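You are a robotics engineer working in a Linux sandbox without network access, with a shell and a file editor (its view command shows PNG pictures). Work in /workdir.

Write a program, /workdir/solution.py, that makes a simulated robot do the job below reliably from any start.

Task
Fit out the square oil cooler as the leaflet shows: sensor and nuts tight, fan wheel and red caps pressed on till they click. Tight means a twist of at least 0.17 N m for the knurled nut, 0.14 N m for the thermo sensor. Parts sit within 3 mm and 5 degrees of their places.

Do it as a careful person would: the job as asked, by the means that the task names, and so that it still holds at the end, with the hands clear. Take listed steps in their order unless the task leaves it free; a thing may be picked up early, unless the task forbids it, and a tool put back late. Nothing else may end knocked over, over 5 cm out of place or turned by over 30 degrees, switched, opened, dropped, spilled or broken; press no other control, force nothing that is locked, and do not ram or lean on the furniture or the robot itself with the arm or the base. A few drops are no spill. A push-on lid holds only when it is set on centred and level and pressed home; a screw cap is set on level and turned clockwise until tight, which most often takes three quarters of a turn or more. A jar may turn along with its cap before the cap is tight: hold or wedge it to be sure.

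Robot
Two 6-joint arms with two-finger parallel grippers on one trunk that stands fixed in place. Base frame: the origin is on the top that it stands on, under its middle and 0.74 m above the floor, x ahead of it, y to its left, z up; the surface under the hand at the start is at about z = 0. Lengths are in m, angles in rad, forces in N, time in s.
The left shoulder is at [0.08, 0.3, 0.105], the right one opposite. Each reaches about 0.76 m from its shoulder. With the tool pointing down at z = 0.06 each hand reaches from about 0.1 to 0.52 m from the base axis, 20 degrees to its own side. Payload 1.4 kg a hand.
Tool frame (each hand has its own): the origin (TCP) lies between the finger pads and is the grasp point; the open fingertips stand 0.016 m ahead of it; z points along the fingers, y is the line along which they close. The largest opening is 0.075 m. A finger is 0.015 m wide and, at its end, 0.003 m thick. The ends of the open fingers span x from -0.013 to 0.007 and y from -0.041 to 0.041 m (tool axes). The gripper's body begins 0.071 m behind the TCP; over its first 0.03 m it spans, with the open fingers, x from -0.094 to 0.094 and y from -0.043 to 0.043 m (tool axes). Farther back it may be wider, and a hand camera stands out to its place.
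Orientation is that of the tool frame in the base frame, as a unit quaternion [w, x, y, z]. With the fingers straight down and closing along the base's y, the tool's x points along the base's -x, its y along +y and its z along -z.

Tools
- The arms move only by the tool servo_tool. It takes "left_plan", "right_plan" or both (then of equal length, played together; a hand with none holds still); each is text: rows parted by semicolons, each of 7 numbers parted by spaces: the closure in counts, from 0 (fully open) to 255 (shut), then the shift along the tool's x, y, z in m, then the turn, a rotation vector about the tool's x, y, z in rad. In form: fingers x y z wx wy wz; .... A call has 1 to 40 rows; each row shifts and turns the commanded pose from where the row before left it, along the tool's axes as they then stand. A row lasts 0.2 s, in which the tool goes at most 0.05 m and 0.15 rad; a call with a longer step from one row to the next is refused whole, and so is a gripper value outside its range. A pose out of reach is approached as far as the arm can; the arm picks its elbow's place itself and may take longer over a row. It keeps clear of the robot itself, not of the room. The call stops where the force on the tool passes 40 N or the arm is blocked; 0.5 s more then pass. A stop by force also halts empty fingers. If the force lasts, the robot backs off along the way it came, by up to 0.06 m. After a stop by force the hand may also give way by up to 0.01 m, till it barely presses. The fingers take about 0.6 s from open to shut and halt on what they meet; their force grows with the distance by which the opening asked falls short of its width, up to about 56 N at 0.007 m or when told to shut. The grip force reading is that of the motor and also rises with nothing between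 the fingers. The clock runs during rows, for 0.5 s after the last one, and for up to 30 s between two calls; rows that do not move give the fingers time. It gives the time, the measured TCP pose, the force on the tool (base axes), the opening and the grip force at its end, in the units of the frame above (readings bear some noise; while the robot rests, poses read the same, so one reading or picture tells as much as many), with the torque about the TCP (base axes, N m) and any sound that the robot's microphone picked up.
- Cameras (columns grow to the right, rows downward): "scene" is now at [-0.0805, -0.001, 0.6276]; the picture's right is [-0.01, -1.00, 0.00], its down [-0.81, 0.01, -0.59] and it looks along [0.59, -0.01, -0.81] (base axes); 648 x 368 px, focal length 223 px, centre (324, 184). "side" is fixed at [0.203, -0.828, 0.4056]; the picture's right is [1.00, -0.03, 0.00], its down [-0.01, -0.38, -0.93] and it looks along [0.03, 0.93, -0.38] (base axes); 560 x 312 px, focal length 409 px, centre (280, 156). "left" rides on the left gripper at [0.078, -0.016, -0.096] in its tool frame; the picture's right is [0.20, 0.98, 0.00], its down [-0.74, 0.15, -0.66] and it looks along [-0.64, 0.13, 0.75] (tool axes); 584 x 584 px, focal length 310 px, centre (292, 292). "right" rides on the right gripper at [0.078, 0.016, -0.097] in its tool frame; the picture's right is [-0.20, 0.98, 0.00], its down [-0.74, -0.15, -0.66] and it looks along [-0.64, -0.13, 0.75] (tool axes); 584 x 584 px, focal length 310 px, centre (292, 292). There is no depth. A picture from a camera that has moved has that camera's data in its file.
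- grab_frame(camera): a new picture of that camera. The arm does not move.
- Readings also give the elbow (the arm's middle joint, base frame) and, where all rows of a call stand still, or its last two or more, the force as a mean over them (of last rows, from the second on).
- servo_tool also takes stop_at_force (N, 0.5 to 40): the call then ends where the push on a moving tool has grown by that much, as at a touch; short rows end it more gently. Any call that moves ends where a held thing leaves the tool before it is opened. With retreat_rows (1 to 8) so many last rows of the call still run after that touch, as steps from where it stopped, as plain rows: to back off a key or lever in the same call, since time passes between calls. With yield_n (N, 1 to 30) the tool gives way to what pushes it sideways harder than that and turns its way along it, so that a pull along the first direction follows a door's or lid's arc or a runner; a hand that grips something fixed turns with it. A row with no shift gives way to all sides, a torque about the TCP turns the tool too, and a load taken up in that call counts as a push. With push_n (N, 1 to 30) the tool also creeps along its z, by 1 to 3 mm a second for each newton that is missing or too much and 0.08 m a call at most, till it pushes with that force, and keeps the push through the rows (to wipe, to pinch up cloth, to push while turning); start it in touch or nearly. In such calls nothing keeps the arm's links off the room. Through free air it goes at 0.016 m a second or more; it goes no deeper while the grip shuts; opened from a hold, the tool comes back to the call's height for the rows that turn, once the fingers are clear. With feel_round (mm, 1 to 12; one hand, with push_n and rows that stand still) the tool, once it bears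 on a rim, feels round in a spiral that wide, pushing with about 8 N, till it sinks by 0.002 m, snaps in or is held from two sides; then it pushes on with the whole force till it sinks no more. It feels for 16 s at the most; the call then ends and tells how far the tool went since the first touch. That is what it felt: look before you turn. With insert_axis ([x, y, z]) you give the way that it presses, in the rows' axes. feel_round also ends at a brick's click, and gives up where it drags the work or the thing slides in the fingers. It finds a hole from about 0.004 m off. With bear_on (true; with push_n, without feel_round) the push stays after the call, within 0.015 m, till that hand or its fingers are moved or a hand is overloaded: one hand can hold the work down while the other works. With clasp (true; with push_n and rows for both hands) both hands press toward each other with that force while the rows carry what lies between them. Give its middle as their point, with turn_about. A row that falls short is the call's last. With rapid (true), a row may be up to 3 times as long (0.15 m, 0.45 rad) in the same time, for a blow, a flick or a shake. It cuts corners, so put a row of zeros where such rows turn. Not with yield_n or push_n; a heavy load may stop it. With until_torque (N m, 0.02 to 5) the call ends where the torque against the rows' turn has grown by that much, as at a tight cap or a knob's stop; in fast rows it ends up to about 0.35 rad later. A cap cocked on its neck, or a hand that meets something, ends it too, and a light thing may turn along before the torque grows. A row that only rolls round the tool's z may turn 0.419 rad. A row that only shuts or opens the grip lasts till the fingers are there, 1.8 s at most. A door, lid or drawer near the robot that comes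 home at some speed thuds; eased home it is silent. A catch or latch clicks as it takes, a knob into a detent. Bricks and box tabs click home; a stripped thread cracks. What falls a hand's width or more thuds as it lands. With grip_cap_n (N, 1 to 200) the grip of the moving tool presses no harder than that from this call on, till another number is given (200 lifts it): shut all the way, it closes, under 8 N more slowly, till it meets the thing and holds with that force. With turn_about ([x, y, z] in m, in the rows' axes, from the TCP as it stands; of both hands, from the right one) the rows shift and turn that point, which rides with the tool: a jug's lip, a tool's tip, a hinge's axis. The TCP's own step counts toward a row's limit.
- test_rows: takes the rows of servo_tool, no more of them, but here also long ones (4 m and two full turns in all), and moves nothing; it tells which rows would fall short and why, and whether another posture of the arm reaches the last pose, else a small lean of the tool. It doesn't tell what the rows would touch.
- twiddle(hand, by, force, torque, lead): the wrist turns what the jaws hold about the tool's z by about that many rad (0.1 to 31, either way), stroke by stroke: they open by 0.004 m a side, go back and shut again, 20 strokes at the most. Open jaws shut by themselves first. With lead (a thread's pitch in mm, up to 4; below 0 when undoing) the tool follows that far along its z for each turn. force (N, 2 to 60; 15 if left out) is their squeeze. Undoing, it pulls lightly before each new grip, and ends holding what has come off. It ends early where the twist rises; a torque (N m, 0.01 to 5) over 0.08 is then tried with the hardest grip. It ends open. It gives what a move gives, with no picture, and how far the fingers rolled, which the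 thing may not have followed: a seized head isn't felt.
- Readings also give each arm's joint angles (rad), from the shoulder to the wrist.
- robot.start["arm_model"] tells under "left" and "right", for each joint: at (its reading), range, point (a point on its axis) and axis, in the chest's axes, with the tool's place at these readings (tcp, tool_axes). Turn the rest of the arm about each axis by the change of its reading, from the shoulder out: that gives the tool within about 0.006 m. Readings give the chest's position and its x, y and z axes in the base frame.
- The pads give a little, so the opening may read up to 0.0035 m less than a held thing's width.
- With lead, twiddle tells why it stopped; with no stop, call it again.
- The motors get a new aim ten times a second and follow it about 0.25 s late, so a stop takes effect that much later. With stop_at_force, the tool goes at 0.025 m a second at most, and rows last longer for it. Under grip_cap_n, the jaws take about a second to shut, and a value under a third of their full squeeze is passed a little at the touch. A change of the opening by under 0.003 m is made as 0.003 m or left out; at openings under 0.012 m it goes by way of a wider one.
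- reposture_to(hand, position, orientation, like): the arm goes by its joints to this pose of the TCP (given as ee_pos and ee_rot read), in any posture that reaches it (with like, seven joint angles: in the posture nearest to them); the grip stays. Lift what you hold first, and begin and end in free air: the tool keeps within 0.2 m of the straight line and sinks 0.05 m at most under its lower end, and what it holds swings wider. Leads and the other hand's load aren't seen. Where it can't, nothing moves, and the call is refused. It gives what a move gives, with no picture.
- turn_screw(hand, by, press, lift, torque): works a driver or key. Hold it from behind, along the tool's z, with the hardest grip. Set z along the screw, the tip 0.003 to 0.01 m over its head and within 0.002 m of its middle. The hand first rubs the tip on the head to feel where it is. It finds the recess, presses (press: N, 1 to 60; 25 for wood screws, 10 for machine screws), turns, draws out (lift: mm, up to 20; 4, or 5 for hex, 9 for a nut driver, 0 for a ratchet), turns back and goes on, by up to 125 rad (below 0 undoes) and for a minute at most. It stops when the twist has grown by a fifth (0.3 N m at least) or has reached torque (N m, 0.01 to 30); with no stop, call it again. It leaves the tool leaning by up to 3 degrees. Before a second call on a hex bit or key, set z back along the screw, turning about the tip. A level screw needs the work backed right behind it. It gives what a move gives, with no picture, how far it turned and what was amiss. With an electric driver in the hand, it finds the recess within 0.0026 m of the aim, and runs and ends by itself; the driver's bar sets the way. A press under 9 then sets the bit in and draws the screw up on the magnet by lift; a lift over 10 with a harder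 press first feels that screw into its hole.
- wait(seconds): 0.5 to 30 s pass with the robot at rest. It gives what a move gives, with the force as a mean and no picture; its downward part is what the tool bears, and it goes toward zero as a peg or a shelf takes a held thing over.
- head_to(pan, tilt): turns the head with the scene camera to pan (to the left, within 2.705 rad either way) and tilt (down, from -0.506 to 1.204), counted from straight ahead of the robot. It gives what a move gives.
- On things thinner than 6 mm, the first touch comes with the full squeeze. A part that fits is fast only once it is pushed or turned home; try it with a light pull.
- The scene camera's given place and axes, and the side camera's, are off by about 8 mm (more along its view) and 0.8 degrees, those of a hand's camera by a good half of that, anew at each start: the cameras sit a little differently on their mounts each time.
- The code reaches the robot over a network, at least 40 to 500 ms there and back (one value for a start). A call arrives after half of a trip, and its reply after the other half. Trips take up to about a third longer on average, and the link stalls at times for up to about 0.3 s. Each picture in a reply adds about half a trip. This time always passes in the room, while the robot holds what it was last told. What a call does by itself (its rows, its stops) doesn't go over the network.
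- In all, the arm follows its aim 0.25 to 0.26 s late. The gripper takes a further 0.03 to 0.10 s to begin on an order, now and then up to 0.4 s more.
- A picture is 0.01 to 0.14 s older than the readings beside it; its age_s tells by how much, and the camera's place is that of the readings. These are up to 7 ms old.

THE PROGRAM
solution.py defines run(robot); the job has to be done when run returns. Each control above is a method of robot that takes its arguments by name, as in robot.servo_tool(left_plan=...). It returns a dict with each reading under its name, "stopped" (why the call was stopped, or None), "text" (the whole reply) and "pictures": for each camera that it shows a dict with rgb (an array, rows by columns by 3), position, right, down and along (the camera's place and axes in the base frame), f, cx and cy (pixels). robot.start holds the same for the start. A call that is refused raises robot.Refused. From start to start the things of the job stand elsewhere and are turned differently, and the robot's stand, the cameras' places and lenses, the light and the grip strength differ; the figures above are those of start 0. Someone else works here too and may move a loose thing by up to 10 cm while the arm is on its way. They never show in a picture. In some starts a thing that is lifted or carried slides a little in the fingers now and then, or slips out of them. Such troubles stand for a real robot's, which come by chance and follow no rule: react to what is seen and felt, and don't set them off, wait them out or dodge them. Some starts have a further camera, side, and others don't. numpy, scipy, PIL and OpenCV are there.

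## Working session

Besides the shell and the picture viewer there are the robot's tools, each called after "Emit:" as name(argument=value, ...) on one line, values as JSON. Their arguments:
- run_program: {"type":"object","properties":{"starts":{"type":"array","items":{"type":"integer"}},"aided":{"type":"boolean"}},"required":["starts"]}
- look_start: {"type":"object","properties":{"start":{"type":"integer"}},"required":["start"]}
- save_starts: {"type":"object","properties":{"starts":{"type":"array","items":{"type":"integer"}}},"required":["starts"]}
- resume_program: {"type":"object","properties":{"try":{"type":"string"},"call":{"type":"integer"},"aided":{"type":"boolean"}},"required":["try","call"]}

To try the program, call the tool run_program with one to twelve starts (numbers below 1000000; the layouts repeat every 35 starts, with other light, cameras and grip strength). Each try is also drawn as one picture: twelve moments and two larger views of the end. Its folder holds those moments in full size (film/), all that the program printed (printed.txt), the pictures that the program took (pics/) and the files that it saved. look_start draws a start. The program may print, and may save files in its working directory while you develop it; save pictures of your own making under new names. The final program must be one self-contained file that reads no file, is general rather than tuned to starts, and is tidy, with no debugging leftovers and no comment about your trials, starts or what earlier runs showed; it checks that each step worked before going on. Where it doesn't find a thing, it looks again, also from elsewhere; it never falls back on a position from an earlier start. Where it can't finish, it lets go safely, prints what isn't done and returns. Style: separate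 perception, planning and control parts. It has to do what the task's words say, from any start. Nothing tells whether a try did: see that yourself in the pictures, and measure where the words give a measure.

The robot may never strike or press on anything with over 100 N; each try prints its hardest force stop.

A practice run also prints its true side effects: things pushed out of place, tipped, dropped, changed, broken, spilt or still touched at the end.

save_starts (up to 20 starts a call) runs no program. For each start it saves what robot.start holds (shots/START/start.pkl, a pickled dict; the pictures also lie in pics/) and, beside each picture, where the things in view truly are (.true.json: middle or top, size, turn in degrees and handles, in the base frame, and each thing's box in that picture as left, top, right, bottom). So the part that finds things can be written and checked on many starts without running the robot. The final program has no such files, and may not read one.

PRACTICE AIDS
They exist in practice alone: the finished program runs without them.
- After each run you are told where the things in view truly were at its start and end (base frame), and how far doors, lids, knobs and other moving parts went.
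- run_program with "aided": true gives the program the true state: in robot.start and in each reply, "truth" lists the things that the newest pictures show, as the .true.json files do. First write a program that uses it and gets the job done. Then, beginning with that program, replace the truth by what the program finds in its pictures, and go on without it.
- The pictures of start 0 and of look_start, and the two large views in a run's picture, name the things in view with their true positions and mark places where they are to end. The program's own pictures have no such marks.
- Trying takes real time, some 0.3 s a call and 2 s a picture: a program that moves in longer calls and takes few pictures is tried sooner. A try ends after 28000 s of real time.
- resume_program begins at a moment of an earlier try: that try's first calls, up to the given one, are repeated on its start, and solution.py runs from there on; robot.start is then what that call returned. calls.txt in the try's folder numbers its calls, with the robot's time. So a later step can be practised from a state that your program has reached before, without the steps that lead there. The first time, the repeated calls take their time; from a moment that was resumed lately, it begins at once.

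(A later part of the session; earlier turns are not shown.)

```bash
cd /workdir && wc -l src/*.py && cat src/a_geometry.py src/a_kinematics.py src/b_solids.py
```

```text
  129 src/a_geometry.py
   49 src/a_kinematics.py
  134 src/b_solids.py
  189 src/c_models.py
   25 src/c_robot.py
  217 src/d_tracker.py
  182 src/e_belief.py
  136 src/f_scene.py
  173 src/g_finder.py
  113 src/h_space.py
  283 src/i_grasps.py
  137 src/j_control.py
  365 src/k_job.py
 2132 total
"""Fits out the square oil cooler: sensor, caps, spacers, shroud, motor, wheel, guard, nuts.

Perception fits outlines of the known parts to the pictures and learns from them how far the
arms and cameras are from their readings. Planning picks grasps and ways that the joints allow.
Control moves the arms, and the job checks every step before it goes on.
"""
import itertools
from dataclasses import dataclass, field, replace

import cv2
import numpy as np
from scipy.linalg import block_diag
from scipy.sparse.csgraph import dijkstra
from scipy.spatial import ConvexHull, KDTree
from scipy.spatial.transform import Rotation

MM = 1e-3
DEG = np.pi / 180
UP = np.array([0.0, 0.0, 1.0])


# ======================================================================================
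# Geometry: poses are 4 x 4 matrices, a twist is a shift followed by a rotation vector
# ======================================================================================

def mm(*values):
    return np.array(values, float) * MM


def norm(v):
    return np.linalg.norm(v, axis=-1)


def unit(v):
    return v / np.maximum(norm(v), 1e-12)[..., None]


def wrap(angle, period=2 * np.pi):
    return (angle + period / 2) % period - period / 2


def skew(v):
    return np.array([[0, -v[2], v[1]], [v[2], 0, -v[0]], [-v[1], v[0], 0]], float)


def rotation(vector):
    angle = float(np.sqrt(np.dot(vector, vector)))
    if angle < 1e-12:
        return np.eye(3)
    k = skew(vector) / angle
    return np.eye(3) + np.sin(angle) * k + (1 - np.cos(angle)) * k @ k


def rotation_vector(matrix):
    return Rotation.from_matrix(matrix[:3, :3]).as_rotvec()


def turn_between(a, b):
    """The shortest rotation vector that takes the direction a to b."""
    axis = np.cross(a, b)
    return unit(axis) * np.arctan2(norm(axis), np.dot(a, b))


def pose(position=(0, 0, 0), matrix=None):
    out = np.eye(4)
    out[:3, 3] = position
    if matrix is not None:
        out[:3, :3] = matrix
    return out


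def upright(x=0.0, y=0.0, z=0.0, yaw=0.0):
    return pose((x, y, z), rotation(UP * yaw))


def turned(axis, angles):
    """Poses turned about the x, y or z axis (0, 1, 2), one for each angle."""
    a, b = (axis + 1) % 3, (axis + 2) % 3
    out = np.tile(np.eye(4), np.shape(angles) + (1, 1))
    out[..., a, a] = out[..., b, b] = np.cos(angles)
    out[..., b, a], out[..., a, b] = np.sin(angles), -np.sin(angles)
    return out


def inverse(frame):
    out = frame.copy()
    out[..., :3, :3] = np.swapaxes(frame[..., :3, :3], -1, -2)
    out[..., :3, 3:] = -out[..., :3, :3] @ frame[..., :3, 3:]
    return out


def apply(frame, points):
    return np.asarray(points) @ frame[:3, :3].T + frame[:3, 3]


def from_twist(twist):
    return pose(twist[:3], rotation(twist[3:]))


def to_twist(frame):
    return np.r_[frame[:3, 3], rotation_vector(frame)]


def adjoint(frame):
    """Takes a small twist given in a frame to the frame's parent."""
    r = frame[:3, :3]
    return np.block([[r, skew(frame[:3, 3]) @ r], [np.zeros((3, 3)), r]])


def shifted(frame, shift):
    return pose(shift) @ frame


def raised(frame, height):
    return shifted(frame, UP * height)


def yaw_of(frame):
    return np.arctan2(frame[1, 0] - frame[0, 1], frame[0, 0] + frame[1, 1])


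def tilt_of(frame):
    return np.arccos(np.clip(frame[2, 2], -1, 1))


def spread(*sigmas):
    return np.diag(np.square(sigmas))


# ======================================================================================
# Kinematics: angles are swing, shoulder, elbow, wrist pitch, wrist yaw and roll, all zero
# with the upper arm upright and the hand stretched ahead. Arrays of postures are allowed.
# ======================================================================================

BASES = {"left": mm(60, 300, 105), "right": mm(60, -300, 105)}
LINKS = mm((20, 0, 0), (0, 0, 264), (245, 0, 60), (74, 0, 0), (0, 0, 0), (166.3, 0, -44))
AXES = (2, 1, 1, 1, 2, 0)
LOWEST = np.array([-2.5, -1.536, -1.25, -1.536, -1.536, -2.059])
HIGHEST = np.array([2.5, 2.059, 1.483, 1.536, 1.536, 2.059])
FINGERS_AHEAD = turned(1, np.pi / 2)
FINGERS_DOWN = turned(1, np.pi)


def link_frames(side, angles, faults=(np.eye(4),) * 7):
    """The frames of the six links, each at its joint, and that of the tool."""
    frames, frame = [], pose(BASES[side])
    for index, (axis, link) in enumerate(zip(AXES, LINKS)):
        frames.append(frame @ faults[index] @ turned(axis, angles[..., index]))
        frame = frames[-1] @ pose(link)
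    return frames + [frame @ faults[6] @ FINGERS_AHEAD]


def tool_pose(side, angles):
    return link_frames(side, angles)[-1]


def joint_angles(side, tool):
    """The posture for a pose of the tool; not a number where the arm is too short."""
    out, upper, fore, wrist = LINKS[:4, 0] + 1j * LINKS[:4, 2]
    hand = tool @ inverse(pose(LINKS[5]) @ FINGERS_AHEAD)
    place = hand[..., :3, 3] - BASES[side]
    swing = np.arctan2(place[..., 1], place[..., 0])
    hand = turned(2, -swing) @ hand
    dip = wrap(np.arctan2(-hand[..., 2, 0], hand[..., 0, 0]) - np.pi / 2) + np.pi / 2
    span = norm(place[..., :2]) + 1j * place[..., 2] - out - wrist * np.exp(-1j * dip)
    with np.errstate(invalid="ignore"):
        bend = np.arccos((abs(upper) ** 2 + abs(span) ** 2 - abs(fore) ** 2) / (2 * abs(upper * span)))
        shoulder = np.pi / 2 - np.angle(span) - bend
        slant = -np.angle((span - upper * np.exp(-1j * shoulder)) / fore)
    return np.stack([swing, shoulder, slant - shoulder, dip - slant, np.arcsin(hand[..., 1, 0].clip(-1, 1)),
                     np.arctan2(-hand[..., 1, 2], hand[..., 1, 1])], -1)


def joint_room(angles):
    """How far the posture is from the nearest end stop."""
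    return np.nan_to_num(np.minimum(angles - LOWEST, HIGHEST - angles).min(-1), nan=-1.0)


# ======================================================================================
# Perception: solids, their outlines, and what they hide
# ======================================================================================
# An outline is a list of strokes (points, tangents, shade). The inside of a stroke lies to
# its left; shade is +1 where the inside is the brighter side, -1 the darker, 0 either.

def straight_stroke(a, b, shade, gap):
    count = max(2, int(norm(b - a) / gap + 0.37))
    along = (np.arange(count) + 0.5) / count
    return a + along[:, None] * (b - a), np.tile(unit(b - a), (count, 1)), shade


def round_stroke(centre, radius, shade, gap):
    count = max(20, int(2 * np.pi * radius / gap))
    angle = np.arange(count) * 2 * np.pi / count
    c, s = np.cos(angle), np.sin(angle)
    return centre + radius * np.c_[c, s, 0 * c], np.c_[-s, c, 0 * c], shade


@dataclass
class Line:
    a: np.ndarray
    b: np.ndarray
    shade: int = 0
    gap: float = 4 * MM

    def strokes(self, eye):
        return [straight_stroke(self.a, self.b, self.shade, self.gap)]

    def hides(self, points, eye):
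        return False


@dataclass
class Rod:
    a: np.ndarray
    b: np.ndarray
    radius: float
    shade: int = 0
    gap: float = 4 * MM

    def strokes(self, eye):
        axis = unit(self.b - self.a)
        out = eye - self.a - axis * np.dot(eye - self.a, axis)
        lean = min(1.0, self.radius / max(norm(out), 1e-9))
        front = unit(out) * self.radius * lean
        side = np.cross(axis, unit(out)) * self.radius * np.sqrt(1 - lean ** 2)
        if lean == 1.0:
            return []
        return [straight_stroke(self.a + front + side, self.b + front + side, self.shade, self.gap),
                straight_stroke(self.b + front - side, self.a + front - side, self.shade, self.gap)]

    def hides(self, points, eye):
        return False


@dataclass
class Tube:
    """An upright cylinder. Its edges: t top, s sides, f foot, h bore's top, i bore's foot."""
    x: float
    y: float
    radius: float
    low: float
    high: float
    bore: float = 0.0
    edges: dict = field(default_factory=dict)
    gap: float = 2 * MM

    def strokes(self, eye):
        foot, top = np.array([self.x, self.y, self.low]), np.array([self.x, self.y, self.high])
        rings = {"t": (top, self.radius), "f": (foot, self.radius),
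                 "h": (top, self.bore), "i": (foot, self.bore)}
        out = []
        for name, shade in self.edges.items():
            if name == "s":
                out += Rod(foot, top, self.radius, shade, self.gap).strokes(eye)
            else:
                out.append(round_stroke(*rings[name], shade, self.gap))
        return out

    def hides(self, points, eye):
        slack = 0.1 * MM
        ray = eye - points
        rise = np.where(np.abs(ray[:, 2]) < 1e-9, 1e-9, ray[:, 2])
        ends = (np.array([[self.low + slack], [self.high - slack]]) - points[:, 2]) / rise
        first, last = np.maximum(ends.min(0), 0), np.minimum(ends.max(0), 1)
        start, way = points[:, :2] - (self.x, self.y), ray[:, :2]
        nearest = np.clip(-(start * way).sum(1) / ((way * way).sum(1) + 1e-12), first, last)
        near, enter, leave = (norm(start + way * t[:, None]) for t in (nearest, first, last))
        return ((first < last) & (near < self.radius - slack)
                & (np.maximum(enter, leave) > self.bore + slack))


class Block:
    """A convex body that only hides things."""

    def __init__(self, corners):
        self.corners = np.asarray(corners, float)
        self.faces = np.unique(ConvexHull(self.corners).equations.round(7), axis=0)

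    def strokes(self, eye):
        return []

    def hides(self, points, eye):
        height = points @ self.faces[:, :3].T + self.faces[:, 3] + 0.1 * MM
        slope = (eye - points) @ self.faces[:, :3].T
        slope[np.abs(slope) < 1e-12] = 1e-12
        crossing = -height / slope
        first = np.where(slope < 0, crossing, 0).max(1).clip(0)
        return first < np.where(slope > 0, crossing, 1).min(1).clip(max=1)


@dataclass
class Balls:
    centres: np.ndarray
    radii: np.ndarray

    def hides(self, points, eye):
        ahead = unit(points - eye) @ (self.centres - eye).T
        reached = np.clip(ahead, 0, norm(points - eye)[:, None])
        return (norm(self.centres - eye) ** 2 - reached * (2 * ahead - reached) < self.radii ** 2).any(1)


def hidden(bodies, points, eye):
    """Which points the bodies, pairs of (solids, pose), hide from the eye."""
    out = np.zeros(len(points), bool)
    for solids, frame in bodies:
        back = inverse(frame)
        local, local_eye = apply(back, points), apply(back, eye)
        for solid in solids:
            out |= solid.hides(local, local_eye)
    return out
```

```bash
cd /workdir && cat src/c_models.py src/c_robot.py
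```

```text
# ======================================================================================
# Perception: models of the things (sizes in mm, origins in the middle of their feet)
# ======================================================================================

def tube(radius, low, high, bore=0.0, at=(0, 0), gap=2.0, **edges):
    return Tube(*mm(*at, radius, low, high, bore), edges, gap * MM)


def chain(points, shade=0, gap=4.0, closed=False):
    points = mm(*points, *points[:closed])
    return [Line(a, b, shade, gap * MM) for a, b in zip(points, points[1:])]


def box_corners(x, y, z):
    return mm(*itertools.product(x, y, z))


CORNERS = [(72, 72), (-72, 72), (-72, -72), (72, -72)]
PORTS = [(114, -40), (-114, -40)]
SENSOR_BOSS = (114, 40)


def cooler_marks():
    """What tells the cooler's two ends apart."""
    label = [(-129.2, 9.8, 46), (-98.9, 9.8, 46), (-98.9, 60.1, 46), (-129.2, 60.1, 46)]
    out = chain(label, 0, 3, True) + [tube(12.7, 46, 55.4, 7.25, SENSOR_BOSS, t=0, h=-1, f=0)]
    for port in PORTS:
        out += [tube(8.75, 51.7, 64, 6.15, port, t=0, h=-1, s=0), tube(15, 46, 51.7, 0, port, t=0, f=0)]
    return out


def cooler_solids():
    out = [Rod(mm(-84, y, 43.7), mm(84, y, 43.7), 1.5 * MM, 1, 7 * MM) for y in np.linspace(-60, 60, 10)]
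    out += [tube(2.85, 45, 136, at=corner, gap=3, s=0) for corner in CORNERS]
    for side in (1, -1):
        out += chain([(side * 136.7, -80, 44.8), (side * 136.7, 80, 44.8)])
        out += chain([(86, side * 84.4, 44.9), (-86, side * 84.4, 44.9)])
        out += chain([(side * 87.8, -side * 60, 45.5), (side * 87.8, side * 60, 45.5)], -1, 2)
        for end in (1, -1):
            out += chain([(end * 94, side * 83.6, 44.8), (end * 132, side * 83.6, 44.8)])
    return out + cooler_marks() + [Block(box_corners((-136, 136), (-83, 83), (0, 41)))]


def shroud_solids():
    out = [tube(69.9, 0, 60, 66.9, gap=4, t=0, h=0, f=-1, i=1, s=-1),
           tube(27.85, 0, 14, 25.3, t=0, h=0, f=-1), tube(25.3, 0, 5)]
    for corner in CORNERS:
        spoke = upright(yaw=np.arctan2(corner[1], corner[0]))
        out += [tube(8.74, 0.6, 59.7, 3.61, corner, t=0, h=-1, s=-1, f=-1),
                Block(apply(spoke, box_corners((69, 93), (-2, 2), (0, 60)))),
                Rod(*apply(spoke, mm((30, 0, 3.2), (64, 0, 3.2))), 4.3 * MM, -1, 3 * MM)]
    return out


def guard_solids():
    out = [tube(18.6, 0, 17, t=0, s=-1, f=-1)]
    out += [tube(ring + 0.55, 3.15, 3.15, ring - 0.85, gap=5, t=0, h=0) for ring in (29, 39, 49, 59, 69)]
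    for corner in CORNERS:
        spoke = upright(yaw=np.arctan2(corner[1], corner[0]))
        out += [tube(7.4, 0.3, 4.1, 3.8, corner, t=0, h=0, f=0),
                Rod(*apply(spoke, mm((20, 0, 2.85), (94, 0, 2.85))), 1.0 * MM)]
    return out


def wheel_solids():
    out = [tube(20.9, 12.3, 23.6, t=0, s=0, f=0), tube(20.9, 0, 12.3)]
    blade = np.array([(17.1, -9.6, 3.3), (58.6, -19.5, 3.3), (63.3, -0.6, 8.7), (59, 18.6, 14.1), (18.9, 1.9, 14.1)])
    for turn in turned(2, np.arange(7) * 2 * np.pi / 7):
        corners = apply(turn, blade)
        out += chain(corners) + [Block(mm(*corners, *(corners - UP)))]
    return out


def motor_solids():
    return [tube(24, 0.8, 25.8, t=0, s=0, f=0), tube(24, 14.9, 21.4, t=1, f=-1), tube(3.95, 26, 39.3, s=0, t=0)]


def sensor_solids():
    foot, top = ([apply(turn, (0, 13.5, z)) for turn in turned(2, np.arange(6) * np.pi / 3)] for z in (8, 20.1))
    out = chain(foot, 0, 2, True) + chain(top, 0, 2, True) + [Block(mm(*foot, *top))]
    out += [line for edge in zip(foot, top) for line in chain(edge, 0, 2)]
    return out + [tube(8.85, 20.1, 27.6, t=0, s=-1, f=-1), tube(6.8, 0.6, 8, s=0, f=0)]


def finger_outline(width):
    edge = np.array([(5.4, 24.2, -50), (5.6, 16.5, -32), (5.6, 8.5, -13), (5.5, 6.1, 0), (4.9, 3.8, 16),
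                     (4.9, 0.8, 16), (-6.3, 0.8, 15), (-18.1, 0.8, 2), (-30.6, 1.6, -12), (-52.4, 3.05, -36)])
    edge[:, 1] += width / 2 / MM
    return chain(edge, -1, 2.5) + chain(edge[::-1] * (1, -1, 1), -1, 2.5)


def gripper_blocks(width):
    """What the gripper hides from its own camera."""
    sections = ((17, -7, 5), (-13, -33, 10), (-62, -82, 32))
    rings = [box_corners((back, 7), (0, thick), (z,)) + (0, width / 2, 0) for z, back, thick in sections]
    fingers = [Block(np.vstack(pair) * (1, side, 1)) for pair in zip(rings, rings[1:]) for side in (1, -1)]
    return fingers + [Block(box_corners((-90, 0), (-50, 50), (-120, -62)))]


@dataclass
class Bulk:
    """The room that a thing takes up: a box whose upright edges are rounded. It may lean ahead."""
    middle: np.ndarray
    half: np.ndarray
    rounding: float
    lean: float = 0.0

    def distance(self, points):
        """Measured level; under zero within its rounding."""
        return norm(np.maximum(np.abs(points - self.middle) - self.half, 0)[..., :2]) - self.rounding


def post(radius, high, at=(0, 0)):
    return Bulk(mm(*at, high / 2), mm(0, 0, high / 2), radius * MM)


def crate(x, y, z):
    ends = mm(x, y, z)
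    return Bulk(ends.mean(1), np.ptp(ends, axis=1) / 2, 0.0)


def wreath(count, radius, z, size):
    """Balls (x, y, z, radius) in a ring."""
    angles = (np.arange(count) + 0.5) * 2 * np.pi / count
    return [(radius * np.cos(angle), radius * np.sin(angle), z, size) for angle in angles]


@dataclass(eq=False)
class Kind:
    name: str
    count: int
    radius: float
    height: float
    folds: int              # how often it looks the same in one turn; 0 where it is round
    solids: list
    bulks: list = None      # it as an obstacle
    balls: list = None      # it as a load
    roughness: float = 0.15  # by how much its outline may be wrong

    def __post_init__(self):
        size = min(self.radius, self.height / 2)
        self.bulks = self.bulks or [post(self.radius, self.height)]
        self.balls = mm(*(self.balls or wreath(4, self.radius - size, size, size)))
        self.radius, self.height, self.roughness = mm(self.radius, self.height, self.roughness)


COOLER = Kind("oil cooler", 1, 150, 138, 1, cooler_solids(),
              [crate((-138, 138), (-86, 86), (0, 46)), post(12.7, 55.4, SENSOR_BOSS)]
              + [post(3, 138, corner) for corner in CORNERS] + [post(9, 64, port) for port in PORTS])
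SHROUD = Kind("fan shroud", 1, 110, 60, 4, shroud_solids(),
              [post(9, 60, corner) for corner in CORNERS] + [post(28, 14)]
              + [post(4, 60, at[:2]) for at in wreath(32, 68.5, 0, 0) + wreath(4, 82, 0, 0)],
              wreath(12, 55, 15, 15) + wreath(4, 102, 9, 9) + wreath(4, 102, 51, 9) + wreath(4, 20, 15, 15))
GUARD = Kind("fan guard", 1, 109, 17, 4, guard_solids(),
             [post(18.6, 17), post(70, 4)] + [post(8, 4, corner) for corner in CORNERS],
             wreath(20, 62, 5, 5) + wreath(12, 38, 5, 5) + wreath(4, 102, 7, 7) + wreath(4, 82, 5, 5))
WHEEL = Kind("fan wheel", 1, 62.5, 24, 7, wheel_solids(), [post(21, 24), post(63, 14)],
             wreath(16, 55, 7, 7) + wreath(8, 30, 7, 7))
MOTOR = Kind("fan motor", 1, 24, 40, 0, motor_solids(), [post(24, 26), post(4, 40)])
SENSOR = Kind("thermo sensor", 1, 13.3, 35, 6, sensor_solids())
CAP = Kind("port cap", 2, 13, 16, 0, [tube(12.9, 0.3, 15.5, t=0, s=0, f=0)])
SPACER = Kind("rubber spacer", 4, 10, 12, 0, [tube(9.95, 0.5, 11.5, 3.45, t=0, h=0, s=-1, f=-1)])
NUT = Kind("knurled nut", 4, 12, 16, 0, [tube(12.1, 5.6, 15.7, 3.05, t=0, h=-1, s=0, f=0), tube(7, 0, 5.6)])
PARTS = [COOLER, SHROUD, GUARD, WHEEL, MOTOR, SENSOR, CAP, NUT, SPACER]

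# What stands about. The bench's origin lies on its left edge, under a shelf; a leaflet's in
# the middle of its lower edge. The right end of the bench is taken up by another job.
BENCH_TOP = crate((-62, 731), (-1030, 0), (0, 0))
OTHER_JOB = (150, 500), (-1400, -1045), (0, 130)
BENCH = Kind("bench", 1, 1500, 0, 1,
             chain([(-62, -1200, 0), (-62, 0, 0), (731, 0, 0), (731, -250, 0)], -1, 15)
             + chain([(600, 45, 205), (97, 45, 205), (97, 295, 205)], 0, 15)
             + chain([(600, 45, 187), (97, 45, 187)], 0, 15) + [Block(box_corners(*OTHER_JOB))],
             [crate((85, 740), (35, 600), (0, 600)), crate((735, 800), (-2000, 600), (0, 900)), crate(*OTHER_JOB)],
             roughness=6)
LEAFLET = Kind("leaflet", 2, 260, 265, 1,
               chain([(0, 210, 3), (0, -210, 3), (148, -210, 265), (148, 210, 265)], 1, 15, True)
               + [Block(mm(*[(x, y, z) for y in (-210, 210) for x, z in ((0, 0), (149, 264), (190, 0))]))],
               [Bulk(mm(75, 0, 132), mm(7, 213, 156), 0.0, 29.5 * DEG), crate((-8, 190), (-212, 212), (0, 3))],
               roughness=2)
TRAY = Kind("scrap tray", 1, 82, 26, 2,
            chain([(60, 53, 25), (-60, 53, 25), (-60, -53, 25), (60, -53, 25)], 0, 8, True)
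            + [Block(box_corners((-59, 59), (-52, 52), (0, 24)))], [crate((-63, 63), (-56, 56), (0, 27))], roughness=3)
INSULATOR = Kind("burnt insulator", 1, 14, 32, 0,
                 [tube(14, 0.3, 10, t=0, s=-1, f=-1), tube(10.3, 10, 31.7, 7.6, t=0, h=-1, s=-1)], roughness=1)
CLUTTER = [TRAY, INSULATOR]
KINDS = sorted([BENCH, LEAFLET] + CLUTTER + PARTS, key=lambda kind: -kind.radius)


ROBOT_STANDS = [post(52, 130), crate((-60, 25), (-25, 25), (0, 350)), crate((-150, 0), (-60, 60), (350, 700))]
ROBOT_STANDS += [bulk for y in (300, -300)
                 for bulk in (post(52, 145, (65, y)), crate((22, 98), (y - 102, y + 102), (0, 20)))]


def robot_balls(side, frames, width, load=()):
    """Centres and radii of balls that cover an arm and its load; the first four cover the upper arm."""
    finger = mm((-1, 2, 12.5, 3.5), (-2, 2.5, 5, 5), (-10, 2, 4, 4), (-1, 3.5, -5, 5.5), (-12, 3, -7, 6),
                (-22, 2, -8, 4), (-1, 6, -18, 7), (-16, 5, -21, 8), (-32, 4, -23, 7), (-3, 9, -32, 9),
                (-24, 8, -38, 11), (-45, 6, -38, 8), (-7, 13, -48, 13), (-35, 12, -54, 13), (-62, 8, -51, 10),
                (-76, 7, -56, 8), (-89, 6, -58, 7))
    finger[:, 1] += width / 2
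    stalk = -17 if side == "left" else 17
    body = mm(*[(x, y, -83, 12) for x in (-10, -33, -57, -80) for y in (-31, -10, 10, 31)],
              *[(x, stalk * (x + 15) / 100, -110, 8) for x in (0, 20, 40, 60)],
              (85, stalk, -104, 14), (-44, 0, -118, 33), (-44, 0, -150, 33), (-44, 0, -180, 34))
    shapes = {1: mm(*[(0, 0, z, 46) for z in (80, 140, 200, 264)]),
              2: mm((5, 0, 55, 58), *[(x, 0, 60, 42) for x in (65, 110, 155, 200, 245)]),
              3: mm((35, 0, 15, 40), (74, 0, 65, 36)),
              6: np.vstack([finger, finger * (1, -1, 1, 1), body, np.reshape(load, (-1, 4))])}
    centres = [balls[:, :3] @ np.swapaxes(frames[link][..., :3, :3], -1, -2) + frames[link][..., None, :3, 3]
               for link, balls in shapes.items()]
    return np.concatenate(centres, -2), np.concatenate([balls[:, 3] for balls in shapes.values()])
```

```bash
cd /workdir && cat src/d_tracker.py src/e_belief.py
```

```text
# ======================================================================================
# Perception: fitting an outline to the edges of a picture
# ======================================================================================

class Picture:
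    def __init__(self, data):
        self.rgb = np.ascontiguousarray(data["rgb"], np.uint8)
        self.size = np.array(self.rgb.shape[1::-1])
        self.focal = float(data["f"])
        self.centre = np.array([data["cx"], data["cy"]]) - 0.5
        axes = np.array([data["right"], data["down"], data["along"]]).T
        self.read_pose = pose(data["position"], Rotation.from_matrix(axes).as_matrix())
        self.smooth = cv2.GaussianBlur(self.rgb.astype(np.float32), (0, 0), 0.7)

    def project(self, points):
        return self.focal * points[..., :2] / np.maximum(points[..., 2:], 1e-3) + self.centre

    def rays(self, pixels):
        flat = (np.asarray(pixels) - self.centre) / self.focal
        return np.concatenate([flat, np.ones(flat.shape[:-1] + (1,))], -1)

    def contains(self, pixels, margin=3):
        return ((pixels >= margin) & (pixels <= self.size - 1 - margin)).all(-1)

    def sample(self, pixels):
        return cv2.remap(self.smooth, pixels.astype(np.float32), None, cv2.INTER_LINEAR,
                         borderMode=cv2.BORDER_REPLICATE)


def contrast(inner, outer):
    """Of steps in colour: the rise in grey, the size, and how much they count (0 to 1)."""
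    third = np.full(3, 1 / 3, np.float32)
    step = inner - outer
    rise = step @ third
    power = np.maximum(2 * (step * step) @ third - rise * rise, 0)
    floor = 3.0 + 0.03 * ((inner + outer) @ third)
    return rise, np.sqrt(power), power / (power + floor * floor)


class Outline:
    """The visible outline of solids at a pose in the camera's frame."""

    def __init__(self, picture, solids, frame, covers=()):
        self.picture = picture
        eye = inverse(frame)[:3, 3]
        strokes = [stroke for solid in solids for stroke in solid.strokes(eye)]
        local = np.vstack([s[0] for s in strokes])
        points = apply(frame, local)
        pixels = picture.project(points)
        facing = ~hidden([(solids, np.eye(4))], local, eye)
        self.shown = facing & (points[:, 2] > 0.02) & picture.contains(pixels)
        self.shown[self.shown] = ~hidden(covers, points[self.shown], np.zeros(3))
        self.share = self.shown.sum() / max(facing.sum(), 1)
        counts = [len(s[0]) for s in strokes]
        self.shade = np.repeat([s[2] for s in strokes], counts)[self.shown]
        self.stroke = np.repeat(np.arange(len(strokes)), counts)[self.shown]
        self.local, points, self.pixels = local[self.shown], points[self.shown], pixels[self.shown]
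        lens = np.zeros((len(points), 2, 3))
        lens[:, 0, 0] = lens[:, 1, 1] = 1
        lens[:, :, 2] = -points[:, :2] / points[:, 2:]
        lens = lens @ frame[:3, :3] * (picture.focal / points[:, 2])[:, None, None]
        tangents = np.vstack([s[1] for s in strokes])[self.shown]
        self.along = unit(np.einsum("nij,nj->ni", lens, tangents))
        self.inward = np.c_[self.along[:, 1], -self.along[:, 0]]
        self.flow = np.concatenate([lens, np.cross(self.local[:, None], lens)], 2)
        self.slope = np.einsum("ni,nij->nj", self.inward, self.flow)

    def __len__(self):
        return len(self.pixels)

    def edges(self, reach):
        """Offsets (pixels, inward) and weights of the edges that cross each normal."""
        offsets = np.arange(-reach - 2, reach + 3)
        across = self.pixels[:, None] + offsets[:, None] * self.inward[:, None]
        profile = np.mean([self.picture.sample(across + t * self.along[:, None])
                           for t in (-1.3, 0, 1.3)], 0)
        rise, size, weight = contrast(profile[:, 2:], profile[:, :-2])
        size = np.where(self.shade[:, None] * rise < 0, 0, size)
        before, middle, after = size[:, :-2], size[:, 1:-1], size[:, 2:]
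        peak = (middle > before) & (middle >= after)
        fine = 0.5 * (after - before) / np.maximum(2 * middle - before - after, 1e-6)
        strongest = cv2.dilate(size.astype(np.float32), np.ones((1, 7), np.uint8))[:, 1:-1]
        weight = peak * weight[:, 1:-1] * np.minimum(1, 2 * middle / (strongest + 1e-6)) ** 2
        return offsets[2:-2] + fine.clip(-0.5, 0.5), weight

    def support(self):
        """The share that lies on edges. Strokes too close to be told apart count less, and less strictly."""
        a, b = KDTree(self.pixels).query_pairs(4.0, output_type="ndarray").T
        close = ((self.stroke[a] != self.stroke[b]) & (np.abs((self.along[a] * self.along[b]).sum(1)) > 0.9)
                 & (np.abs(((self.pixels[a] - self.pixels[b]) * self.inward[a]).sum(1)) < 2.0))
        crowded = np.isin(np.arange(len(self)), [a[close], b[close]])
        offsets, weights = self.edges(4)
        hits = (weights * np.exp(-0.5 * (offsets / (0.8 + 0.5 * crowded[:, None])) ** 2)).max(1)
        return float(np.average(hits, weights=1 - 0.6 * crowded))


@dataclass
class Fit:
    frame: np.ndarray
    support: float = 0.0      # the share of the visible outline that lies on edges
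    share: float = 0.0        # the share of the outline that is in view
    surprise: float = 0.0     # the distance from the guess, in standard deviations
    information: np.ndarray = field(default_factory=lambda: np.zeros((6, 6)))
    pull: np.ndarray = field(default_factory=lambda: np.zeros(6))

    @property
    def merit(self):
        return self.support - 0.002 * self.surprise ** 2


def settle_outline(picture, solids, guess, covariance, covers, twist, widths):
    """Draws the outline onto the nearest edges, heeding ever nearer ones."""
    stiffness = np.linalg.inv(covariance)
    for width in widths:
        outline = Outline(picture, solids, guess @ from_twist(twist), covers)
        if len(outline) < 8:
            return Fit(guess)
        offsets, weights = outline.edges(int(2.5 * width + 2))
        origin = twist
        for _ in range(3):
            miss = offsets - (outline.slope @ (twist - origin))[:, None]
            belief = weights * np.exp(-0.5 * (miss / width) ** 2)
            total = belief.sum(1)
            wanted = (belief * offsets).sum(1) / (total + 1e-9) + outline.slope @ origin
            trust = total / (total + 0.25)
            crowd = np.bincount(outline.stroke, trust)[outline.stroke]
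            weighted = outline.slope.T * trust / (0.3 * width ** 2 * (1 + crowd / 8))
            information, pull = weighted @ outline.slope, weighted @ wanted
            twist = np.linalg.solve(information + stiffness, pull)
    return Fit(guess @ from_twist(twist), outline.support(), outline.share,
               float(np.sqrt(twist @ stiffness @ twist)), information, pull)


class EdgeChart:
    """Says for many poses at once how well an outline would lie on the edges of a picture."""
    WAYS = 8

    def __init__(self, outline, guess, reach):
        picture = self.picture = outline.picture
        self.guess = guess
        self.corner = np.maximum(outline.pixels.min(0) - reach, 0).astype(int)
        far = (outline.pixels.max(0) + reach).astype(int)
        patch = picture.smooth[self.corner[1]:far[1], self.corner[0]:far[0]]
        pick = np.unique(np.linspace(0, len(outline) - 1, 170).astype(int))
        self.points = outline.local[pick].T.astype(np.float32)
        angle = np.arctan2(outline.inward[pick, 1], outline.inward[pick, 0])
        turns, way = np.divmod(np.round(angle * self.WAYS / np.pi).astype(int), self.WAYS)
        shade = outline.shade[pick] * np.where(turns % 2, -1, 1)
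        layers, self.layer = np.unique(np.c_[way, shade], axis=0, return_inverse=True)
        dx, dy = (cv2.Sobel(patch, -1, i, 1 - i, scale=0.125) for i in (1, 0))
        steepest = contrast(dx, -dx)[1] ** 2 + contrast(dy, -dy)[1] ** 2 + 1e-6
        self.layers = []
        for way, group in itertools.groupby(layers, lambda layer: layer[0]):
            angle = way * np.pi / self.WAYS
            half = dx * np.float32(np.cos(angle)) + dy * np.float32(np.sin(angle))
            rise, size, weight = contrast(patch + half, patch - half)
            weight = 255 * weight * np.minimum(size * size / steepest, 1) ** 4
            self.layers += [np.where(shade * rise < 0, 0, weight).astype(np.uint8) for _, shade in group]

    def scores(self, twists, slack):
        box = np.ones((2 * int(slack / 2) + 1,) * 2, np.uint8)
        chart = np.array([cv2.GaussianBlur(cv2.dilate(layer, box), (0, 0), 0.6 * slack)
                          for layer in self.layers])
        chart = np.pad(chart, ((0, 0), (1, 1), (1, 1)), constant_values=50)
        scores = []
        for batch in np.array_split(twists, len(twists) // 1000 + 1):
            turns = (self.guess[:3, :3] @ Rotation.from_rotvec(batch[:, 3:]).as_matrix()).astype(np.float32)
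            points = (turns.reshape(-1, 3) @ self.points).reshape(len(batch), 3, -1)
            points += apply(self.guess, batch[:, :3]).astype(np.float32)[..., None]
            zoom = self.picture.focal / np.maximum(points[:, 2], 1e-3)
            column, row = ((points[:, i] * zoom + float(self.picture.centre[i] - self.corner[i] + 1.5))
                           .clip(0, chart.shape[2 - i] - 1).astype(np.int32) for i in (0, 1))
            cell = (self.layer.astype(np.int32) * chart.shape[1] + row) * chart.shape[2] + column
            scores.append(chart.ravel()[cell].mean(1))
        return np.concatenate(scores)


def likely_twists(outline, guess, covariance):
    """A few twists off the guess that lay the outline near edges, by a narrowing random search."""
    root = np.linalg.cholesky(covariance)
    _, doubts, ways = np.linalg.svd(outline.flow.reshape(-1, 6) @ root / np.sqrt(len(outline)),
                                    full_matrices=False)
    if doubts[0] < 1.2:
        return []
    basis = ways @ root.T
    chart = EdgeChart(outline, guess, 4 * doubts[0] + 6)
    chance = np.random.default_rng(0)
    count = int(np.clip(25 * np.prod(1 + doubts / 2.5), 300, 60000))
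    matters = doubts > 0.5
    crowd = chance.normal(0, 1.3, (count, 6)) * matters
    for slack, keep, stir in ((4, 300, 1.5), (3, 150, 1.1), (2, 80, 0.8), (2, 40, 0.5), (1, 40, 0)):
        merit = chart.scores(crowd @ basis, slack) - 0.3 * (crowd ** 2).sum(1)
        crowd = crowd[np.argsort(-merit)[:min(keep, count // 12)]]
        if stir:
            young = np.repeat(crowd, 20, 0)
            young += chance.normal(0, 1, young.shape) * np.minimum(stir / (doubts + 1e-9), 0.5) * matters
            crowd = np.vstack([crowd, young])
    distinct = []
    for member in crowd:
        if all(norm((member - other) * doubts) > 3 for other in distinct):
            distinct.append(member)
    return [member @ basis for member in distinct[:3]]


def fit_outline(picture, solids, guess, covariance, covers=()):
    """The pose near the guess (camera frame; covariance of a twist in the guess's frame)."""
    covariance = covariance + 1e-12 * np.eye(6)
    outline = Outline(picture, solids, guess, covers)
    if len(outline) < 8:
        return Fit(guess)
    fits = [settle_outline(picture, solids, guess, covariance, covers, twist, (2.0, 1.4, 1.0))
            for twist in [np.zeros(6)] + likely_twists(outline, guess, covariance)]
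    best = max(fits, key=lambda fit: fit.merit)
    return settle_outline(picture, solids, guess, covariance, covers,
                          to_twist(inverse(guess) @ best.frame), (1.5, 1.0, 0.8))


# ======================================================================================
# Perception: what is believed about arms, cameras and things, and how pictures change it
# ======================================================================================

class Belief:
    """An extended Kalman filter. Each member owns a slot of it and takes its corrections."""

    def __init__(self):
        self.members, self.covariance = [], np.zeros((0, 0))

    def enrol(self, member, covariance):
        first = len(self.covariance)
        self.members.append(member)
        self.covariance = block_diag(self.covariance, covariance)
        return slice(first, len(self.covariance))

    def forget(self, slot, covariance, kept=0.0):
        self.covariance[slot] *= kept
        self.covariance[:, slot] *= kept
        self.covariance[slot, slot] += covariance

    def redefine(self, slot, slope):
        self.covariance[slot] = slope @ self.covariance
        self.covariance[:, slot] = self.covariance @ slope.T

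    def learn(self, link, observer, information, pull):
        """Takes in a measure of the twist by which the link is off, as the observer sees it."""
        back, slope = inverse(link.frame(observer)), link.slope(observer)
        cross = self.covariance @ slope.T
        gain = cross @ np.linalg.inv(np.eye(6) + information @ slope @ cross)
        change = np.zeros(len(cross))
        for _ in range(2):
            bent = to_twist(back @ link.frame(observer)) - slope @ change
            step = gain @ (pull - information @ bent) - change
            change += step
            for member in self.members:
                member.correct(step[member.slot])
        self.covariance -= gain @ information @ cross.T
        self.covariance = (self.covariance + self.covariance.T) / 2


class Base:
    def __init__(self):
        self.belief = Belief()

    def frame(self):
        return np.eye(4)

    def jacobian(self):
        return np.zeros((6, len(self.belief.covariance)))


class Link:
    """A pose that rides on a parent and is known only roughly."""

    def __init__(self, parent, local, covariance):
        self.parent, self.local, self.belief = parent, local, parent.belief
        self.slot = self.belief.enrol(self, covariance)

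    def frame(self, observer=None):
        frame = self.parent.frame() @ self.local
        return frame if observer is None else inverse(observer.frame()) @ frame

    def jacobian(self):
        out = self.parent.jacobian()
        out[:, self.slot] = adjoint(self.frame())
        return out

    def slope(self, observer):
        return adjoint(inverse(self.frame())) @ (self.jacobian() - observer.jacobian())

    def doubt(self, observer):
        slope = self.slope(observer)
        return slope @ self.belief.covariance @ slope.T

    def correct(self, change):
        self.local = self.local @ from_twist(change)

    def loosen(self, covariance):
        self.belief.forget(self.slot, covariance, kept=1.0)

    def put(self, parent, local, covariance):
        self.parent, self.local = parent, local
        self.belief.forget(self.slot, covariance)

    def pass_to(self, parent):
        self.belief.redefine(self.slot, self.slope(parent))
        self.parent, self.local = parent, self.frame(parent)


def flat_spread(shift, turn):
    """The doubt about a thing that stands on something level."""
    return spread(shift, shift, 0.1 * MM, 0.05 * DEG, 0.05 * DEG, turn)


class Thing(Link):
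    def __init__(self, kind, base):
        super().__init__(base, np.eye(4), np.zeros((6, 6)))
        self.kind, self.known = kind, False

    def put(self, parent, local, covariance):
        super().put(parent, local, covariance)
        self.known = True

    @property
    def place(self):
        return self.frame()[:3, 3]

    def distance(self, points):
        local = apply(inverse(self.frame()), points)
        return np.min([bulk.distance(local) for bulk in self.kind.bulks], 0)

    def drift(self, shift, turn):
        """The doubt that comes of its sliding over a level surface."""
        level = adjoint(pose(matrix=self.frame()[:3, :3].T))
        return level @ flat_spread(shift, turn) @ level.T


class Hand:
    """An arm's readings and their errors: a lasting fault at each joint, and a passing play."""
    USUAL_FAULTS = mm((0, 0, -2, 0, -15, 0), (0, 0, 0, 0, 12, 0), *[[0] * 6] * 5)
    FAULT_SIZES = mm((8, 8, 3, 5, 10, 8), (1.5, 1.5, 1.5, 3, 15, 3), (1.5, 1.5, 1.5, 8, 8, 8),
                     (1.5, 1.5, 1.5, 6, 35, 6), (1, 1, 1, 4, 4, 30), (1, 1, 1, 55, 8, 8), (1, 1, 1, 3, 3, 3))
    PLAY = spread(*mm(4, 3, 3, 4, 4, 6))
    MOUNTS = {"left": from_twist(mm(78.3, -16.35, -96.8, -599.4, -488.1, 1303.7)),
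              "right": from_twist(mm(78.3, 16.35, -96.8, -515.0, -632.3, 1689.8))}

    def __init__(self, side, base, reply):
        self.side, self.belief = side, base.belief
        self.slot = self.belief.enrol(self, block_diag(self.PLAY, spread(*self.FAULT_SIZES.ravel())))
        self.play, self.faults = np.zeros(6), [from_twist(fault) for fault in self.USUAL_FAULTS]
        self.camera = Link(self, self.MOUNTS[side], spread(*mm(3, 3, 5), *[0.3 * DEG] * 3))
        self.fingers = Link(self, np.eye(4), np.zeros((6, 6)))
        self.posture, self.force = np.zeros(6), np.zeros(3)
        self.note(reply)

    def note(self, reply):
        def reading(name):
            return np.array(reply[f"{self.side}_{name}"], float)

        posture, force = self.posture, self.force
        self.read_pose = pose(reading("ee_pos"), Rotation.from_quat(np.roll(reading("ee_rot"), -1)).as_matrix())
        self.posture = joint_angles(self.side, self.read_pose)
        self.width, self.squeeze = float(reading("width")), float(reading("grip_force"))
        self.force, self.torque = reading("wrist_force"), reading("ft_torque")
        self.unsettle(0.01 + norm(self.posture - posture) / 0.6 + (norm(self.force - force) / 15) ** 2)

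    def unsettle(self, amount):
        kept = np.exp(-amount)
        self.play *= kept
        self.belief.forget(slice(self.slot.start, self.slot.start + 6), (1 - kept ** 2) * self.PLAY, kept)
        self.frames = self.frames_at(self.posture)

    def frames_at(self, postures):
        return link_frames(self.side, postures + self.play, self.faults)

    def tool_at(self, postures):
        return self.frames_at(postures)[-1]

    def posture_for(self, tools):
        """The joint readings at which the tool truly has these poses."""
        postures = joint_angles(self.side, tools)
        for _ in range(3):
            postures = joint_angles(self.side, tools @ inverse(self.tool_at(postures)) @ tool_pose(self.side, postures))
        return postures

    def frame(self):
        return self.frames[-1]

    def jacobian(self):
        joints = [adjoint(frame)[:, 3 + axis, None] for frame, axis in zip(self.frames, AXES)]
        seats = [frame @ turned(axis, -angle) for frame, axis, angle in zip(self.frames, AXES, self.posture + self.play)]
        out = np.zeros((6, len(self.belief.covariance)))
        out[:, self.slot] = np.hstack(joints + [adjoint(frame) for frame in seats + self.frames[-1:]])
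        return out

    def correct(self, change):
        self.play += change[:6]
        self.faults = [fault @ from_twist(twist) for fault, twist in zip(self.faults, change[6:].reshape(7, 6))]
        self.frames = self.frames_at(self.posture)
```

```bash
cd /workdir && cat src/f_scene.py
```

```text
class View:
    """A picture with its camera. It holds until the camera, or what it shows, moves."""
    FAINT, SOME, ENOUGH, PLENTY = 0.37, 0.45, 0.5, 0.68      # shares of an outline that lie on edges

    def __init__(self, scene, camera, picture):
        self.scene, self.camera, self.picture = scene, camera, picture

    def robot_covers(self):
        covers, back = [], inverse(self.camera.frame())
        for hand in self.scene.hands.values():
            if hand.camera is self.camera:
                covers.append((gripper_blocks(hand.width), back @ hand.frame()))
            else:
                covers.append(([Balls(*robot_balls(hand.side, hand.frames, hand.width))], back))
        return covers

    def covers(self, thing, guess):
        """The solids that may stand between the camera and a thing."""
        def cone(kind, frame):
            middle = apply(frame, UP * kind.height / 2)
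            size = np.hypot(kind.radius, kind.height / 2) / norm(middle)
            return unit(middle), np.arcsin(size) if size < 1 else np.pi

        covers, (way, width) = self.robot_covers(), cone(thing.kind, guess)
        for other in self.scene.known(thing is self.scene.cooler):
            frame = other.frame(self.camera)
            other_way, other_width = cone(other.kind, frame)
            if other is not thing and way @ other_way > np.cos(min(np.pi, width + other_width)):
                covers.append((other.kind.solids, frame))
        return covers

    def share(self, thing):
        guess = thing.frame(self.camera)
        return Outline(self.picture, thing.kind.solids, guess, self.covers(thing, guess)).share

    def match(self, thing, doubt):
        guess = thing.frame(self.camera)
        doubt = doubt + spread(*[0.7 * MM] * 3, *[0.2 * DEG] * 3)
        covers = self.covers(thing, guess)
        fit = fit_outline(self.picture, thing.kind.solids, guess, doubt, covers)
        if thing.kind is COOLER and fit.support > self.ENOUGH:
            marks = [Outline(self.picture, cooler_marks(), fit.frame @ turned(2, yaw), covers) for yaw in (0, np.pi)]
            if min(map(len, marks)) > 40 and marks[1].support() > max(marks[0].support() + 0.1, 0.4):
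                fit.support = 0.4
        return fit

    def accept(self, link, fit, size, roughness):
        """Learns from a fit, allowing for the faults of an outline of that size."""
        eye, size = inverse(fit.frame)[:3, 3], size * np.sqrt(fit.share)
        faults = spread(1, 1, 1, *[1.3 / size] * 3)
        faults[:3, :3] += np.outer(eye, eye) / size ** 2
        damping = np.linalg.inv(np.eye(6) + fit.information @ faults * roughness ** 2)
        link.belief.learn(link, self.camera, damping @ fit.information, damping @ fit.pull)

    def locate(self, thing, leeway=None, least=SOME):
        """Whether the thing is where it is believed to be, or within a leeway. Refines the belief."""
        if leeway is None:
            leeway = thing.drift(5 * MM, 4 * DEG * bool(thing.kind.folds))
        doubt = 1.5 * thing.doubt(self.camera)
        fit = self.match(thing, doubt)
        found = fit.support > least and fit.share > 0.05 and fit.surprise < 5
        if leeway.any() and fit.share and (fit.support < self.PLENTY or fit.surprise > 4):
            other = self.match(thing, doubt + leeway)
            better = other.merit > fit.merit + 0.03 / np.sqrt(fit.share) or fit.surprise > 4 or not found
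            if better and other.support > least + 0.05 and other.share > 0.15 and other.surprise < 5:
                fit, found = other, True
                thing.loosen(leeway)
        if found:
            self.accept(thing, fit, thing.kind.radius, thing.kind.roughness)
        return found

    def review(self, reach, skip=()):
        """Locates the things on the bench that are in plain view, and forgets those that are gone."""
        for thing in self.scene.known():
            away = norm(thing.frame(self.camera)[:3, 3])
            if thing.parent is self.scene.base and thing not in skip and away < min(reach, 50 * thing.kind.radius):
                share = self.share(thing)
                if share > 0.3 and not self.locate(thing) and share > 0.6 and thing.kind in PARTS + CLUTTER:
                    thing.known = False


class Scene:
    def __init__(self, robot):
        self.robot, self.base = robot, Base()
        self.hands = {side: Hand(side, self.base, robot.start) for side in BASES}
        self.head = Link(self.base, np.eye(4), np.zeros((6, 6)))
        self.head_camera = Link(self.head, np.eye(4), spread(*mm(6, 6, 10), *[0.6 * DEG] * 3))
        self.things = [Thing(kind, self.base) for kind in KINDS for _ in range(kind.count)]
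        self.bench, self.cooler = self.all(BENCH) + self.all(COOLER)
        self.pictures = {name: Picture(robot.start["pictures"][name]) for name in ("scene", *BASES)}
        for hand in self.hands.values():
            self.calibrate(hand)

    def all(self, kind):
        return [thing for thing in self.things if thing.kind is kind]

    def known(self, riders=False):
        """The things whose places are known; if asked, also those that ride on a lost cooler."""
        return [thing for thing in self.things
                if thing.known and (riders or self.cooler.known or not isinstance(thing.parent, Thing))]

    def note(self, reply):
        for hand in self.hands.values():
            hand.note(reply)

    def view(self, name):
        if name in self.hands:
            return View(self, self.hands[name].camera, self.pictures[name])
        self.head.local = self.pictures[name].read_pose
        return View(self, self.head_camera, self.pictures[name])

    def look(self, name):
        self.pictures[name] = Picture(self.robot.grab_frame(camera=name)["pictures"][name])
        return self.view(name)

    def calibrate(self, hand):
        """Learns how a hand's camera sits from how it sees the open fingers."""
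        view, fingers = self.view(hand.side), hand.fingers
        fit = fit_outline(view.picture, finger_outline(hand.width), fingers.frame(hand.camera),
                          fingers.doubt(hand.camera))
        if fit.support > 0.7:
            view.accept(fingers, fit, 40 * MM, 0.15 * MM)

    def clearance(self, spots, without=()):
        """How far spots on the bench are from the nearest thing that stands on it."""
        return np.min([bulk.distance(spots) for bulk in ROBOT_STANDS]
                      + [thing.distance(spots) for thing in self.known()
                         if thing.parent is self.base and thing not in without], 0)

    def free_spots(self, step, room, without=()):
        middle, half = BENCH_TOP.middle, BENCH_TOP.half - room
        grid = np.mgrid[-half[0]:half[0]:step, -half[1]:half[1]:step, :1].reshape(3, -1).T
        spots = apply(self.bench.frame(), grid + middle) * (1, 1, 0)
        return spots[self.clearance(spots, without) > room]
```

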